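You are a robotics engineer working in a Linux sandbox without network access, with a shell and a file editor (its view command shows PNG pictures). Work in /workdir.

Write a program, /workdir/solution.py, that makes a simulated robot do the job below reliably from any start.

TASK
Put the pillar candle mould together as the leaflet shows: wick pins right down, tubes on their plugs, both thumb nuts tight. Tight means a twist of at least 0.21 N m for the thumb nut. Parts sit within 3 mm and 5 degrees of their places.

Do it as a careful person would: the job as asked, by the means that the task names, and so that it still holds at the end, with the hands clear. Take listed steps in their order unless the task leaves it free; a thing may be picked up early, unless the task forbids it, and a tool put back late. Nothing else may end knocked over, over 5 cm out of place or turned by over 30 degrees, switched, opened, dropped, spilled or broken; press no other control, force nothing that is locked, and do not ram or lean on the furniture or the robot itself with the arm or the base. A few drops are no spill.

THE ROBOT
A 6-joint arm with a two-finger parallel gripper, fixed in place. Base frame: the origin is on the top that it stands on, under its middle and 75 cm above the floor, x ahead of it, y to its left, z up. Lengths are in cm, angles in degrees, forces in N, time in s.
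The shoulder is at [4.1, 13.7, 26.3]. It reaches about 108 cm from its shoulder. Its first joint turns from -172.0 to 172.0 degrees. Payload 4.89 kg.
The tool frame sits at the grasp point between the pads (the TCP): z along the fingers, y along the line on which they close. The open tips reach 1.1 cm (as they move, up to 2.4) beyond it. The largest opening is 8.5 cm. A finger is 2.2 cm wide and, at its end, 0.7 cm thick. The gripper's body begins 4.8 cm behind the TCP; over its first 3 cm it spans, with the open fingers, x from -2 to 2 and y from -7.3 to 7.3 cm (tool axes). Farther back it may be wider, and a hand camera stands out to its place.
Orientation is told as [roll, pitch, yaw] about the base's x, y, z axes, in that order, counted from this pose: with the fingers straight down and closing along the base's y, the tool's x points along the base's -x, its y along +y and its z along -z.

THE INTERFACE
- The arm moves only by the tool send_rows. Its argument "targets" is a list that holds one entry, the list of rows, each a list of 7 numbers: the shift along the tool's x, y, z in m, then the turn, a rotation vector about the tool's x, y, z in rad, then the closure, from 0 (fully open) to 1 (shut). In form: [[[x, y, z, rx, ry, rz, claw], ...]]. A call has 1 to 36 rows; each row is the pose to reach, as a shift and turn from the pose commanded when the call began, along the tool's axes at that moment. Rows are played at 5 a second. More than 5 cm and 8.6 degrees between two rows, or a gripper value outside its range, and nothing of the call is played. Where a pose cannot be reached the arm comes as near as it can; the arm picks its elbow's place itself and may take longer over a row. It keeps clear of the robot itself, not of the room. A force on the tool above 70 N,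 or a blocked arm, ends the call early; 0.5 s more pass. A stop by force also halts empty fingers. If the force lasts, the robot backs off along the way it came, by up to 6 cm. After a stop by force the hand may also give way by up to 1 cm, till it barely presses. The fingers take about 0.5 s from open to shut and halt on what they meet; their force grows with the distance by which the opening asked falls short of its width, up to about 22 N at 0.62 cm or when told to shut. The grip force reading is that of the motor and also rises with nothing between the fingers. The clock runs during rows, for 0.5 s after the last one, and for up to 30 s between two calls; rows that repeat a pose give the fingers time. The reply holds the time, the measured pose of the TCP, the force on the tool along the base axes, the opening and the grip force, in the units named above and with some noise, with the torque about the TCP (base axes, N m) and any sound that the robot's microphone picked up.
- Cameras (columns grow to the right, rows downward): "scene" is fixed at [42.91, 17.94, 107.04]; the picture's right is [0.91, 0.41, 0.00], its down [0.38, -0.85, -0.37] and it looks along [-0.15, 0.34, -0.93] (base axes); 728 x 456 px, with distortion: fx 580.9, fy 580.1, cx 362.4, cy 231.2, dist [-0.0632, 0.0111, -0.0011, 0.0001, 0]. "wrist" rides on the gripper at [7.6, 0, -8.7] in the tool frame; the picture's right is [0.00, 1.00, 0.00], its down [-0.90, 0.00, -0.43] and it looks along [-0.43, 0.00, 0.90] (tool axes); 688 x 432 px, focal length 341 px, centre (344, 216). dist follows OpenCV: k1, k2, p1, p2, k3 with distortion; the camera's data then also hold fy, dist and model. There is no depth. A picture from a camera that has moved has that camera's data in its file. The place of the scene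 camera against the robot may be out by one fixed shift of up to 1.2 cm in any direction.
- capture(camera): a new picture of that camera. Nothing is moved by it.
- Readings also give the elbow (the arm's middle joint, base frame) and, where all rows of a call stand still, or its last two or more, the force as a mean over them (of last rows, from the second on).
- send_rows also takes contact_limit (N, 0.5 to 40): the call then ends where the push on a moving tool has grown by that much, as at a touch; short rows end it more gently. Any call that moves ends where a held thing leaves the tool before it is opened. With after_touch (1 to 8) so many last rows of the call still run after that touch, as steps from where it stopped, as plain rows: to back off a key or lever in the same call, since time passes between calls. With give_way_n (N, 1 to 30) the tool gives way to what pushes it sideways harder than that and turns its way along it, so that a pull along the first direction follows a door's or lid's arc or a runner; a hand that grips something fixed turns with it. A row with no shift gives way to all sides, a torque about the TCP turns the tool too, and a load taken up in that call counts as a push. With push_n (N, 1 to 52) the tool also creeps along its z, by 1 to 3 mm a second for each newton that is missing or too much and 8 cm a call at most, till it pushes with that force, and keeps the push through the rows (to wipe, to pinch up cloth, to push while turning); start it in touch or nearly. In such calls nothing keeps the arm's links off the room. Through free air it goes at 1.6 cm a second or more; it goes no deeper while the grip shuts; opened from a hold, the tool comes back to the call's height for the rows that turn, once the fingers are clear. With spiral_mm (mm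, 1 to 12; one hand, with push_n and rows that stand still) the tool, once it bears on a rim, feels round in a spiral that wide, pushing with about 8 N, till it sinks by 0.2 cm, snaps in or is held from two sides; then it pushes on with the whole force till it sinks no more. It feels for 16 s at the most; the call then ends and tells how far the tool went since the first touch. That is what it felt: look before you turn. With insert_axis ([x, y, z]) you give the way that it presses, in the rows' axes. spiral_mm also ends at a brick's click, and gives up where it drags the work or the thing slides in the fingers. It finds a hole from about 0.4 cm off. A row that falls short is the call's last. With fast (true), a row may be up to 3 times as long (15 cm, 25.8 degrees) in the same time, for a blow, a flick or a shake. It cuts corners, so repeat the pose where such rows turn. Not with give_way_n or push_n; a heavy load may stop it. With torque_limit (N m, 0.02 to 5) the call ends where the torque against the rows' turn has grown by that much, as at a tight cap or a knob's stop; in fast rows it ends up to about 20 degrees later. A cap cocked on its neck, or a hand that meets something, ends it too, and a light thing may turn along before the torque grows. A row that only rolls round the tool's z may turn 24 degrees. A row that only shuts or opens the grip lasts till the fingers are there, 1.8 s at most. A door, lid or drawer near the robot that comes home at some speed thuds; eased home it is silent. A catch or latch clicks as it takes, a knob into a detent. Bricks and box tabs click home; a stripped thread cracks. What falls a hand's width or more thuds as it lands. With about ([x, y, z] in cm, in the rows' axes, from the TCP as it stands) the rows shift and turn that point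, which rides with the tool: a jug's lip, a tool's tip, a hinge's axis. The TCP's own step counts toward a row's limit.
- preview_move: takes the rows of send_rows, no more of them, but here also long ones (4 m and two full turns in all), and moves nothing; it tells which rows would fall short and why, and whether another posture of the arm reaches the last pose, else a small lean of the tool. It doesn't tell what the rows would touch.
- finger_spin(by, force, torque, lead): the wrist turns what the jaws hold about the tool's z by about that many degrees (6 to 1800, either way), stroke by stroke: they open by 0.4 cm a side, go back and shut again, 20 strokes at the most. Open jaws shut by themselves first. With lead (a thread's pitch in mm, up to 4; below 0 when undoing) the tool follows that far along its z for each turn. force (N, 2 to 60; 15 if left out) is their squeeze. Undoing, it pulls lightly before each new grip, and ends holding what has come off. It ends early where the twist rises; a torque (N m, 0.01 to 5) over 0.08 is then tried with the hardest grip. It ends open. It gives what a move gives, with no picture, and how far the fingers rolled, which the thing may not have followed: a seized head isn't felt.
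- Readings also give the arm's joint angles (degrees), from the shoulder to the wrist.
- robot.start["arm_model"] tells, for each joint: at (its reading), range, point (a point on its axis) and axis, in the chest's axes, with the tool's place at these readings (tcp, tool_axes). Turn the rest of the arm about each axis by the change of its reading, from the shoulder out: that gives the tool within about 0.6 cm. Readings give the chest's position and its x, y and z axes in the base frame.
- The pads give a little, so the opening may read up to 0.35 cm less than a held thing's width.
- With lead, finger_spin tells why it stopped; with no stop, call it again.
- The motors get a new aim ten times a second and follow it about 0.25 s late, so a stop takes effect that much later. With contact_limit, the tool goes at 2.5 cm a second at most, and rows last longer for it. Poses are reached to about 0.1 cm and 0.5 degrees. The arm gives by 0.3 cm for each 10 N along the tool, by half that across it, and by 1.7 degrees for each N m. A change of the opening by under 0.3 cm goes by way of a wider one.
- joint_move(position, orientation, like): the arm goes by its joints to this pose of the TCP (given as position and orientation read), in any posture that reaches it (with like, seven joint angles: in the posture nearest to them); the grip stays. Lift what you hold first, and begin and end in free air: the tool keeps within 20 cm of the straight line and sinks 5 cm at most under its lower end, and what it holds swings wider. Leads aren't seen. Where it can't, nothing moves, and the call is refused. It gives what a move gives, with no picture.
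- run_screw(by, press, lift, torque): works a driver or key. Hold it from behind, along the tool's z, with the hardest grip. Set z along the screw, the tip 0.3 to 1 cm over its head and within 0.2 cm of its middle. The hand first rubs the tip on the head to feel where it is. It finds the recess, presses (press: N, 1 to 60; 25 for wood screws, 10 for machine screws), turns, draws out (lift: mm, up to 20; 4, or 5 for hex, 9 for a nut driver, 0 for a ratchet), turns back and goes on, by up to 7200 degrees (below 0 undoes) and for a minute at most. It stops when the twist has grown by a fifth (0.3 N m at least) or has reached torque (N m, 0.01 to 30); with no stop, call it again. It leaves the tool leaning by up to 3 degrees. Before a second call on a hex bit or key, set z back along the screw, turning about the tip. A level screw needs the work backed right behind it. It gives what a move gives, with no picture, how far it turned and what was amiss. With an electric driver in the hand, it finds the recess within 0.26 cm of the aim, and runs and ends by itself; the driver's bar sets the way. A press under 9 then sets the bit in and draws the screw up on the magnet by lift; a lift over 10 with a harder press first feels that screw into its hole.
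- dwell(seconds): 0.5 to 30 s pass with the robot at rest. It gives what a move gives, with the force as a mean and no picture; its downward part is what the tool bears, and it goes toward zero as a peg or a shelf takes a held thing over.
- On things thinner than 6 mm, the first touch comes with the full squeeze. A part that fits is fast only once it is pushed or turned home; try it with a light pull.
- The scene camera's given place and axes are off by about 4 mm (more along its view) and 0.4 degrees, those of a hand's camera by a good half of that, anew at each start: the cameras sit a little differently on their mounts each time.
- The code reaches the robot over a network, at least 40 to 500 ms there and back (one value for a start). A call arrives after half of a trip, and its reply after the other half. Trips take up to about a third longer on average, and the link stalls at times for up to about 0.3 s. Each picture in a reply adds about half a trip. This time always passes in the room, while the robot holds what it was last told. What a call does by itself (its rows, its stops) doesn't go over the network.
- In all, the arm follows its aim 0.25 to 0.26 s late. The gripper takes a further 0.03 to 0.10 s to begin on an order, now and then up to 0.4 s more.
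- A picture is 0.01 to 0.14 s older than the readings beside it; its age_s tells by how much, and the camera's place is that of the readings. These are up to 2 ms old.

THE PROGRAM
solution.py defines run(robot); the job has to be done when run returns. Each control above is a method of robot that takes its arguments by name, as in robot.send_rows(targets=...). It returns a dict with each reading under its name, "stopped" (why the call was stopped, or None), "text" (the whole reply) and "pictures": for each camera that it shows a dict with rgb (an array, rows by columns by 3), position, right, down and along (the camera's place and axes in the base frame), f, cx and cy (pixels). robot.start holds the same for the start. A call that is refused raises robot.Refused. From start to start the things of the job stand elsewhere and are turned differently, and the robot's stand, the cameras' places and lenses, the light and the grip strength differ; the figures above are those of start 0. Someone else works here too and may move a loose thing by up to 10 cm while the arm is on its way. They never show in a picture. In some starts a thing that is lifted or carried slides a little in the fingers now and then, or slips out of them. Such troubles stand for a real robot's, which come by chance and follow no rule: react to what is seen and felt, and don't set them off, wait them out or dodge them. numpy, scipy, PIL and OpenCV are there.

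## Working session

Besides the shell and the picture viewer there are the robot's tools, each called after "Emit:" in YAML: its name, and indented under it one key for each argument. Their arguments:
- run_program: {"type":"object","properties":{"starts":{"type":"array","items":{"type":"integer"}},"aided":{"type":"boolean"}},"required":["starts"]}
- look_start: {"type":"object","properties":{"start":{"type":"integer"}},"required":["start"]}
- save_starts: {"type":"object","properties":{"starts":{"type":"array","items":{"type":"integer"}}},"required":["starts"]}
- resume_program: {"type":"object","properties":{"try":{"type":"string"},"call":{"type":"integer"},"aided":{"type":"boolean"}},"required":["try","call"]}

Start 0 reads:
t: 0.0
position: [55.24, 20.38, 31.25]
orientation: [0.0, 0.0, 0.0]
wrist_force: [-0.8, 0.3, 0.7]
ft_torque: [0.02, -0.03, 0.01]
finger_gap: 8.52
finger_force: 0.0
joint angles: [7.9, 6.3, 0.0, 103.3, 109.5, 90.0, 7.9]
elbow: [10.4, 1.14, 68.64]
chest position: [0.01, -0.01, 26.3]
chest axes: [[1.0, 0.0, 0.0], [0.0, 1.0, 0.0], [0.0, 0.0, 1.0]]
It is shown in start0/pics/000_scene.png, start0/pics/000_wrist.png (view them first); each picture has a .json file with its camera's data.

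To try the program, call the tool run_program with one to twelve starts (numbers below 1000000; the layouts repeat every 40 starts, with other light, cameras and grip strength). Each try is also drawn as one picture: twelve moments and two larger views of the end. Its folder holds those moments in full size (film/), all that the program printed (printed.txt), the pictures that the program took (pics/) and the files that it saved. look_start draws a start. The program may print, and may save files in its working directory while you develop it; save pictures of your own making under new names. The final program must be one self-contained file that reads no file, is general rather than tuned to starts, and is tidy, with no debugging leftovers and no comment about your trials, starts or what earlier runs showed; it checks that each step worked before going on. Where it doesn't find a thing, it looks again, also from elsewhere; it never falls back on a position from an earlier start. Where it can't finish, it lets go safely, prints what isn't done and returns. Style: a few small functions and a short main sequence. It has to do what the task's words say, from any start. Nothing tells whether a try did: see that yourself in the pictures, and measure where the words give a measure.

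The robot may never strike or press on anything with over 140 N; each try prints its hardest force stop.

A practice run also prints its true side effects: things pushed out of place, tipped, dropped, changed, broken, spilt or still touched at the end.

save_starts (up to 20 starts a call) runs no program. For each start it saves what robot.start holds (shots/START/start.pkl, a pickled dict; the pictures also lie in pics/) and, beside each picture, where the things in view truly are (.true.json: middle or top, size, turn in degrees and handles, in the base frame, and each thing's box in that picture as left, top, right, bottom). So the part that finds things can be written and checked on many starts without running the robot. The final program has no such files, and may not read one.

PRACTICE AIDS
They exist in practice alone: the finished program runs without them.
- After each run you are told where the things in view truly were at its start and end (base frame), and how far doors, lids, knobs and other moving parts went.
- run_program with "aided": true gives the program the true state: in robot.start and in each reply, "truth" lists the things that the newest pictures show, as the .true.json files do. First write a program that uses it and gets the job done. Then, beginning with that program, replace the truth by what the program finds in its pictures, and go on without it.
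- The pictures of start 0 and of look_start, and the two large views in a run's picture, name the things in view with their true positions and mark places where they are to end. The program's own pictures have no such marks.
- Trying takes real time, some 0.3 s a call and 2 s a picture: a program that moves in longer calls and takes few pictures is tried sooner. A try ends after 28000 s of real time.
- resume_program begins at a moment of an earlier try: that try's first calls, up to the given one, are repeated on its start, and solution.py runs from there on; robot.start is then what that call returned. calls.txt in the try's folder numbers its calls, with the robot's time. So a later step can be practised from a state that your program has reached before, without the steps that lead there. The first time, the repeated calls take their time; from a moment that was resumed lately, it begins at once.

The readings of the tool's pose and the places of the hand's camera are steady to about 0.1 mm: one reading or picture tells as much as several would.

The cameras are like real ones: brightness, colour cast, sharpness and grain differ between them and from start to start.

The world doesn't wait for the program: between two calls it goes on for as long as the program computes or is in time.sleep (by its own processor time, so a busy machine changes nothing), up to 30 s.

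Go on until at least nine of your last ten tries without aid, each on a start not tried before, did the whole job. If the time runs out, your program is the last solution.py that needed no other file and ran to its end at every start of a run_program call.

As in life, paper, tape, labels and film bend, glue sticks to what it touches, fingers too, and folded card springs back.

```bash
cd /workdir; ls -laR . | head -50; cat start0/pics/*.json; nproc; free -g
```

```text
.:
total 16
drwxr-xr-x  4 agent agent 4096 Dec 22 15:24 .
drwxr-xr-x 22 root  root  4096 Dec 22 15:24 ..
drwxr-xr-x  2 agent agent 4096 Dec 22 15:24 pics
drwxr-xr-x  3 agent agent 4096 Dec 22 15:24 start0

./pics:
total 8
drwxr-xr-x 2 agent agent 4096 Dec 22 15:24 .
drwxr-xr-x 4 agent agent 4096 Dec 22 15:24 ..

./start0:
total 12
drwxr-xr-x 3 agent agent 4096 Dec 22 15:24 .
drwxr-xr-x 4 agent agent 4096 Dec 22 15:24 ..
drwxr-xr-x 2 agent agent 4096 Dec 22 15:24 pics

./start0/pics:
total 712
drwxr-xr-x 2 agent agent   4096 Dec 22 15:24 .
drwxr-xr-x 3 agent agent   4096 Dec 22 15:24 ..
-rw-r--r-- 1 agent agent    274 Jan  1  1970 000_scene.json
-rw-r--r-- 1 agent agent 400140 Jan  1  1970 000_scene.png
-rw-r--r-- 1 agent agent    193 Jan  1  1970 000_wrist.json
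-rw-r--r-- 1 agent agent 309109 Jan  1  1970 000_wrist.png
{"position": [42.91, 17.94, 107.04], "right": [0.9135, 0.4069, 0.0], "down": [0.3773, -0.8469, -0.3746], "along": [-0.1525, 0.3422, -0.9272], "f": 580.9, "cx": 362.4, "cy": 231.2, "fy": 580.1, "dist": [-0.0632, 0.0111, -0.0011, 0.0001, 0], "model": "radial", "age_s": 0.091}{"position": [47.59, 20.45, 39.9], "right": [0.0009, 1.0, -0.0001], "down": [0.9024, -0.0008, 0.4308], "along": [0.4308, -0.0005, -0.9024], "f": 340.7, "cx": 344.0, "cy": 216.0, "age_s": 0.103}2
               total        used        free      shared  buff/cache   available
Mem:               3           0           3           0           0           3
Swap:              0           0           0
```

View /workdir/start0/pics/000_scene.png

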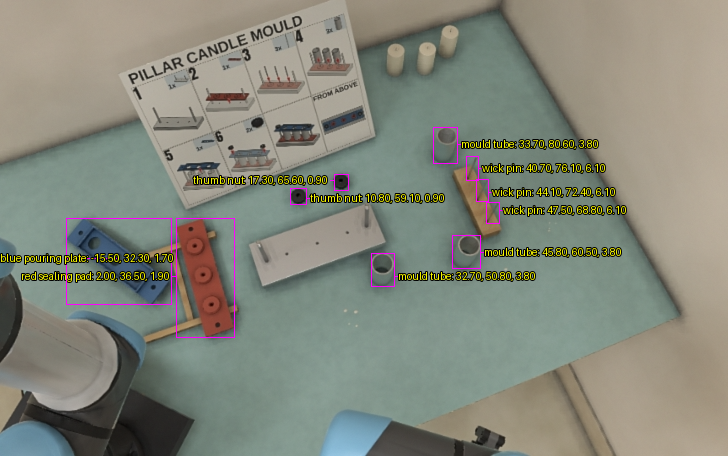

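View /workdir/start0/pics/000_wrist.png

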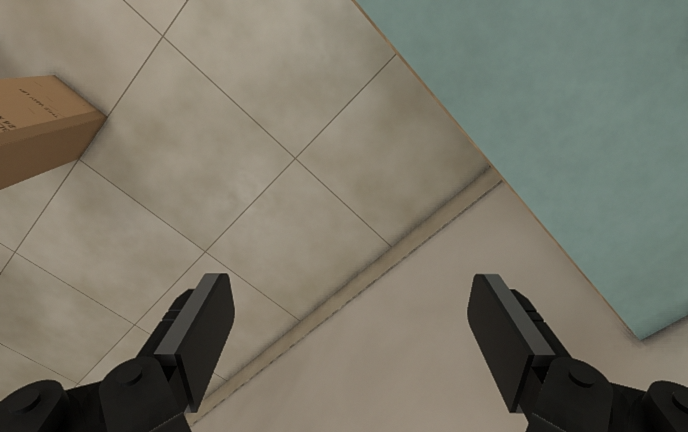

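Emit:
save_starts:
  starts: [0,1,2,3,4,5,6,7,8,9,10,11,12,13,14,15,16,17,18,19]

```text
shots/0: start.pkl, pics/000_scene.true.json, pics/000_wrist.true.json
shots/1: start.pkl, pics/000_scene.true.json, pics/000_wrist.true.json
shots/2: start.pkl, pics/000_scene.true.json, pics/000_wrist.true.json
shots/3: start.pkl, pics/000_scene.true.json, pics/000_wrist.true.json
shots/4: start.pkl, pics/000_scene.true.json, pics/000_wrist.true.json
shots/5: start.pkl, pics/000_scene.true.json, pics/000_wrist.true.json
shots/6: start.pkl, pics/000_scene.true.json, pics/000_wrist.true.json
shots/7: start.pkl, pics/000_scene.true.json, pics/000_wrist.true.json
shots/8: start.pkl, pics/000_scene.true.json, pics/000_wrist.true.json
shots/9: start.pkl, pics/000_scene.true.json, pics/000_wrist.true.json
shots/10: start.pkl, pics/000_scene.true.json, pics/000_wrist.true.json
shots/11: start.pkl, pics/000_scene.true.json, pics/000_wrist.true.json
shots/12: start.pkl, pics/000_scene.true.json, pics/000_wrist.true.json
shots/13: start.pkl, pics/000_scene.true.json, pics/000_wrist.true.json
shots/14: start.pkl, pics/000_scene.true.json, pics/000_wrist.true.json
shots/15: start.pkl, pics/000_scene.true.json, pics/000_wrist.true.json
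shots/16: start.pkl, pics/000_scene.true.json, pics/000_wrist.true.json
shots/17: start.pkl, pics/000_scene.true.json, pics/000_wrist.true.json
shots/18: start.pkl, pics/000_scene.true.json, pics/000_wrist.true.json
shots/19: start.pkl, pics/000_scene.true.json, pics/000_wrist.true.json
```

```bash
cd /workdir; python -c "
from PIL import Image
im=Image.open('start0/pics/000_scene.png'); im.crop((110,0,390,215)).resize((1400,1075),Image.LANCZOS).save('leaf.png')"; ls -R shots | head -30; cat shots/0/pics/*true.json
```

```text
shots:
0
1
10
11
12
13
14
15
16
17
18
19
2
3
4
5
6
7
8
9

shots/0:
pics
start.pkl

shots/0/pics:
000_scene.json
000_scene.png
000_scene.true.json
{"time_s": 0.0, "things": [{"name": "red sealing pad", "centre": [2.0, 36.5, 1.9], "size": [23.2, 5.4, 1.3], "yaw": 134.0, "tilt": 0, "foot_top_z": [1.2, 2.5], "box": [176, 218, 234, 337]}, {"name": "blue pouring plate", "centre": [-15.5, 32.3, 1.7], "size": [24.0, 5.4, 1.3], "yaw": -10.0, "tilt": 6, "foot_top_z": [0.0, 3.3], "box": [66, 218, 171, 304]}, {"name": "wick pin", "centre": [47.5, 68.8, 6.1], "size": [0.4, 0.4, 11.0], "yaw": 43.0, "tilt": 1, "foot_top_z": [0.6, 11.6], "box": [486, 202, 499, 223]}, {"name": "mould tube", "centre": [45.8, 60.5, 3.8], "size": [4.1, 4.1, 7.5], "yaw": 116.0, "tilt": 0, "foot_top_z": [0.0, 7.5], "box": [452, 235, 480, 268]}, {"name": "wick pin", "centre": [44.1, 72.4, 6.1], "size": [0.4, 0.4, 11.0], "yaw": 43.0, "tilt": 1, "foot_top_z": [0.6, 11.6], "box": [476, 179, 488, 201]}, {"name": "mould tube", "centre": [32.7, 50.8, 3.8], "size": [4.1, 4.1, 7.5], "yaw": 124.0, "tilt": 0, "foot_top_z": [0.0, 7.5], "box": [371, 253, 394, 286]}, {"name": "wick pin", "centre": [40.7, 76.1, 6.1], "size": [0.4, 0.4, 11.0], "yaw": 43.0, "tilt": 1, "foot_top_z": [0.6, 11.6], "box":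 [466, 156, 478, 180]}, {"name": "mould tube", "centre": [33.7, 80.6, 3.8], "size": [4.1, 4.1, 7.5], "yaw": 75.0, "tilt": 0, "foot_top_z": [0.0, 7.5], "box": [433, 127, 457, 163]}, {"name": "thumb nut", "centre": [10.8, 59.1, 0.9], "size": [3.0, 3.0, 1.7], "yaw": 108.0, "tilt": 0, "foot_top_z": [0.0, 1.7], "box": [290, 188, 306, 204]}, {"name": "thumb nut", "centre": [17.3, 65.6, 0.9], "size": [3.0, 3.0, 1.7], "yaw": -169.0, "tilt": 0, "foot_top_z": [0.0, 1.7], "box": [334, 174, 348, 190]}]}{"time_s": 0.0, "things": [{"name": "red sealing pad", "centre": [2.0, 36.5, 1.9], "size": [23.2, 5.4, 1.3], "yaw": 134.0, "tilt": 0, "foot_top_z": [1.2, 2.5]}, {"name": "blue pouring plate", "centre": [-15.5, 32.3, 1.7], "size": [24.0, 5.4, 1.3], "yaw": -10.0, "tilt": 6, "foot_top_z": [0.0, 3.3]}, {"name": "wick pin", "centre": [47.5, 68.8, 6.1], "size": [0.4, 0.4, 11.0], "yaw": 43.0, "tilt": 1, "foot_top_z": [0.6, 11.6]}, {"name": "mould tube", "centre": [45.8, 60.5, 3.8], "size": [4.1, 4.1, 7.5], "yaw": 116.0, "tilt": 0, "foot_top_z": [0.0, 7.5]}, {"name": "wick pin", "centre": [44.1, 72.4, 6.1], "size": [0.4, 0.4, 11.0], "yaw": 43.0, "tilt": 1, "foot_top_z": [0.6, 11.6]}, {"name": "mould tube", "centre": [32.7, 50.8, 3.8], "size": [4.1, 4.1, 7.5], "yaw": 124.0, "tilt": 0, "foot_top_z": [0.0, 7.5]}, {"name": "wick pin", "centre": [40.7, 76.1, 6.1], "size": [0.4, 0.4, 11.0], "yaw": 43.0, "tilt": 1, "foot_top_z": [0.6, 11.6]}, {"name": "mould tube", "centre": [33.7, 80.6, 3.8], "size": [4.1, 4.1, 7.5], "yaw": 75.0, "tilt": 0, "foot_top_z": [0.0, 7.5]}, {"name": "thumb nut", "centre": [10.8, 59.1, 0.9], "size": [3.0, 3.0, 1.7], "yaw": 108.0, "tilt": 0, "foot_top_z": [0.0, 1.7]}, {"name": "thumb nut", "centre": [17.3, 65.6, 0.9], "size": [3.0, 3.0, 1.7], "yaw": -169.0, "tilt": 0, "foot_top_z":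 [0.0, 1.7]}]}
```

View /workdir/leaf.png

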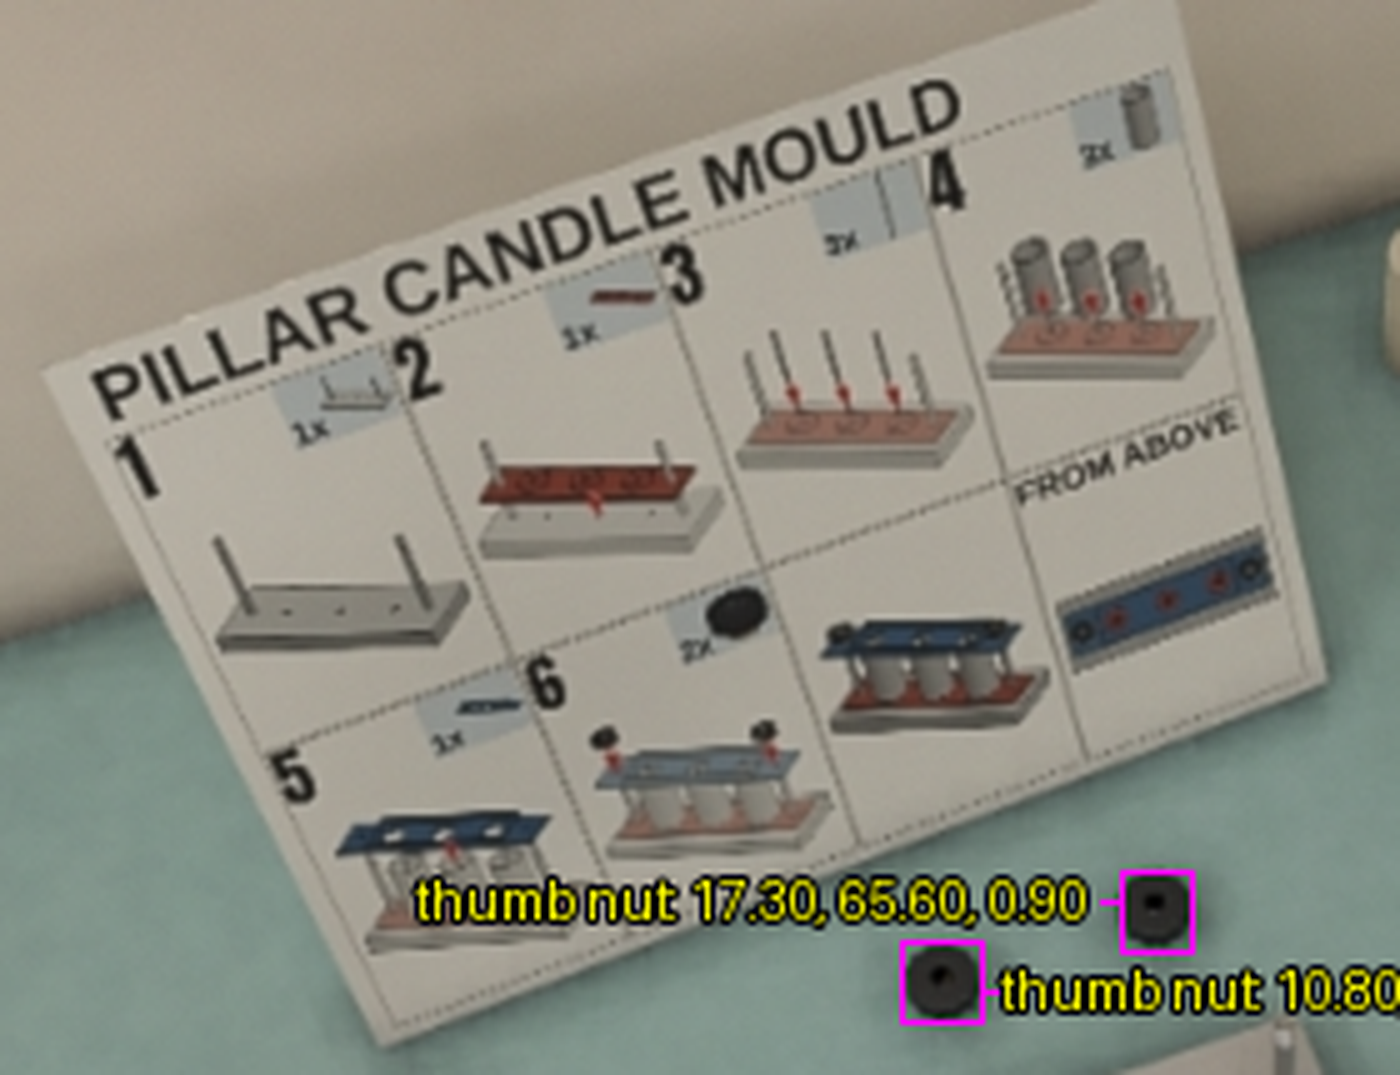

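Emit:
save_starts:
  starts: [20,21,22,23,24,25,26,27,28,29,30,31,32,33,34,35,36,37,38,39]

```text
shots/20: start.pkl, pics/000_scene.true.json, pics/000_wrist.true.json
shots/21: start.pkl, pics/000_scene.true.json, pics/000_wrist.true.json
shots/22: start.pkl, pics/000_scene.true.json, pics/000_wrist.true.json
shots/23: start.pkl, pics/000_scene.true.json, pics/000_wrist.true.json
shots/24: start.pkl, pics/000_scene.true.json, pics/000_wrist.true.json
shots/25: start.pkl, pics/000_scene.true.json, pics/000_wrist.true.json
shots/26: start.pkl, pics/000_scene.true.json, pics/000_wrist.true.json
shots/27: start.pkl, pics/000_scene.true.json, pics/000_wrist.true.json
shots/28: start.pkl, pics/000_scene.true.json, pics/000_wrist.true.json
shots/29: start.pkl, pics/000_scene.true.json, pics/000_wrist.true.json
shots/30: start.pkl, pics/000_scene.true.json, pics/000_wrist.true.json
shots/31: start.pkl, pics/000_scene.true.json, pics/000_wrist.true.json
shots/32: start.pkl, pics/000_scene.true.json, pics/000_wrist.true.json
shots/33: start.pkl, pics/000_scene.true.json, pics/000_wrist.true.json
shots/34: start.pkl, pics/000_scene.true.json, pics/000_wrist.true.json
shots/35: start.pkl, pics/000_scene.true.json, pics/000_wrist.true.json
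shots/36: start.pkl, pics/000_scene.true.json, pics/000_wrist.true.json
shots/37: start.pkl, pics/000_scene.true.json, pics/000_wrist.true.json
shots/38: start.pkl, pics/000_scene.true.json, pics/000_wrist.true.json
shots/39: start.pkl, pics/000_scene.true.json, pics/000_wrist.true.json
```

```bash
cd /workdir; ls shots/0/pics; python -c "
import pickle, numpy as np, cv2, json
from PIL import Image
s=pickle.load(open('shots/0/start.pkl','rb'))
for k,v in s.items():
    if k=='pictures':
        for c,p in v.items(): print(c,{a:(b if a!='rgb' else b.shape) for a,b in p.items()})
    else: print(k,v)
for g in range(7):
    ims=[]
    for i in range(g*6,g*6+6):
        s=pickle.load(open(f'shots/{i%40}/start.pkl','rb'))
        im=np.array(s['pictures']['scene']['rgb']).copy(); im=cv2.resize(im,(728,456))
        cv2.putText(im,str(i),(5,25),0,1,(255,0,0),2)
        ims.append(im)
    Image.fromarray(np.vstack([np.hstack(ims[j*2:j*2+2]) for j in range(3)])).save(f'm{g}.png')
import scipy; print(cv2.__version__, scipy.__version__, np.__version__)
"
```

```text
000_scene.json
000_scene.png
000_scene.true.json
000_wrist.json
000_wrist.png
000_wrist.true.json
stopped None
text t: 0.0
position: [55.24, 20.38, 31.25]
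orientation: [0.0, 0.0, 0.0]
wrist_force: [-0.8, 0.3, 0.7]
ft_torque: [0.02, -0.03, 0.01]
finger_gap: 8.52
finger_force: 0.0
joint angles: [7.9, 6.3, 0.0, 103.3, 109.5, 90.0, 7.9]
elbow: [10.4, 1.14, 68.64]
chest position: [0.01, -0.01, 26.3]
chest axes: [[1.0, 0.0, 0.0], [0.0, 1.0, 0.0], [0.0, 0.0, 1.0]]
t 0.0
position [55.24, 20.38, 31.25]
orientation [0.0, 0.0, 0.0]
wrist_force [-0.8, 0.3, 0.7]
ft_torque [0.02, -0.03, 0.01]
finger_gap 8.52
finger_force 0.0
joint angles [7.9, 6.3, 0.0, 103.3, 109.5, 90.0, 7.9]
elbow [10.4, 1.14, 68.64]
chest position [0.01, -0.01, 26.3]
chest axes [[1.0, 0.0, 0.0], [0.0, 1.0, 0.0], [0.0, 0.0, 1.0]]
scene {'position': array([ 42.91,  17.94, 107.04]), 'right': array([0.9135, 0.4069, 0.    ]), 'down': array([ 0.3773, -0.8469, -0.3746]), 'along': array([-0.1525,  0.3422, -0.9272]), 'f': 580.9, 'cx': 362.4, 'cy': 231.2, 'fy': 580.1, 'dist': array([-0.0632,  0.0111, -0.0011,  0.0001,  0.    ]), 'model': 'radial', 'age_s': 0.091, 'rgb': (456, 728, 3)}
wrist {'position': array([47.59, 20.45, 39.9 ]), 'right': array([ 9.e-04,  1.e+00, -1.e-04]), 'down': array([ 9.024e-01, -8.000e-04,  4.308e-01]), 'along': array([ 4.308e-01, -5.000e-04, -9.024e-01]), 'f': 340.7, 'cx': 344.0, 'cy': 216.0, 'age_s': 0.103, 'rgb': (432, 688, 3)}
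arm_model {'at': [7.93, 6.25, 0.0, 103.26, 109.52, 89.99, 7.94], 'range': [[-170.0, 170.0], [-95.0, 112.0], [0.0, 0.0], [2.0, 164.0], [-66.0, 273.0], [-170.0, 170.0], [-175.0, 175.0]], 'point': [[6.0, 0.0, 0.0], [4.1, 13.67, 0.0], [4.1, 13.67, 0.0], [10.49, 1.33, 42.25], [47.08, 6.43, 29.16], [45.33, 19.01, 29.16], [55.24, 20.39, 19.16]], 'axis': [[0.0, 0.0, 1.0], [-0.138, 0.9904, 0.0], [0.0, 0.0, 0.0], [-0.138, 0.9904, 0.0], [0.138, -0.9904, 0.0], [-0.9904, -0.138, -0.0001], [0.0001, 0.0003, -1.0]], 'slides': [False, False, False, False, False, False, False], 'tcp': [55.24, 20.39, 4.95], 'tool_axes': [[-1.0, 0.0002, -0.0001], [0.0002, 1.0, 0.0003], [0.0001, 0.0003, -1.0]]}
4.12.0 1.16.1 2.3.5
```

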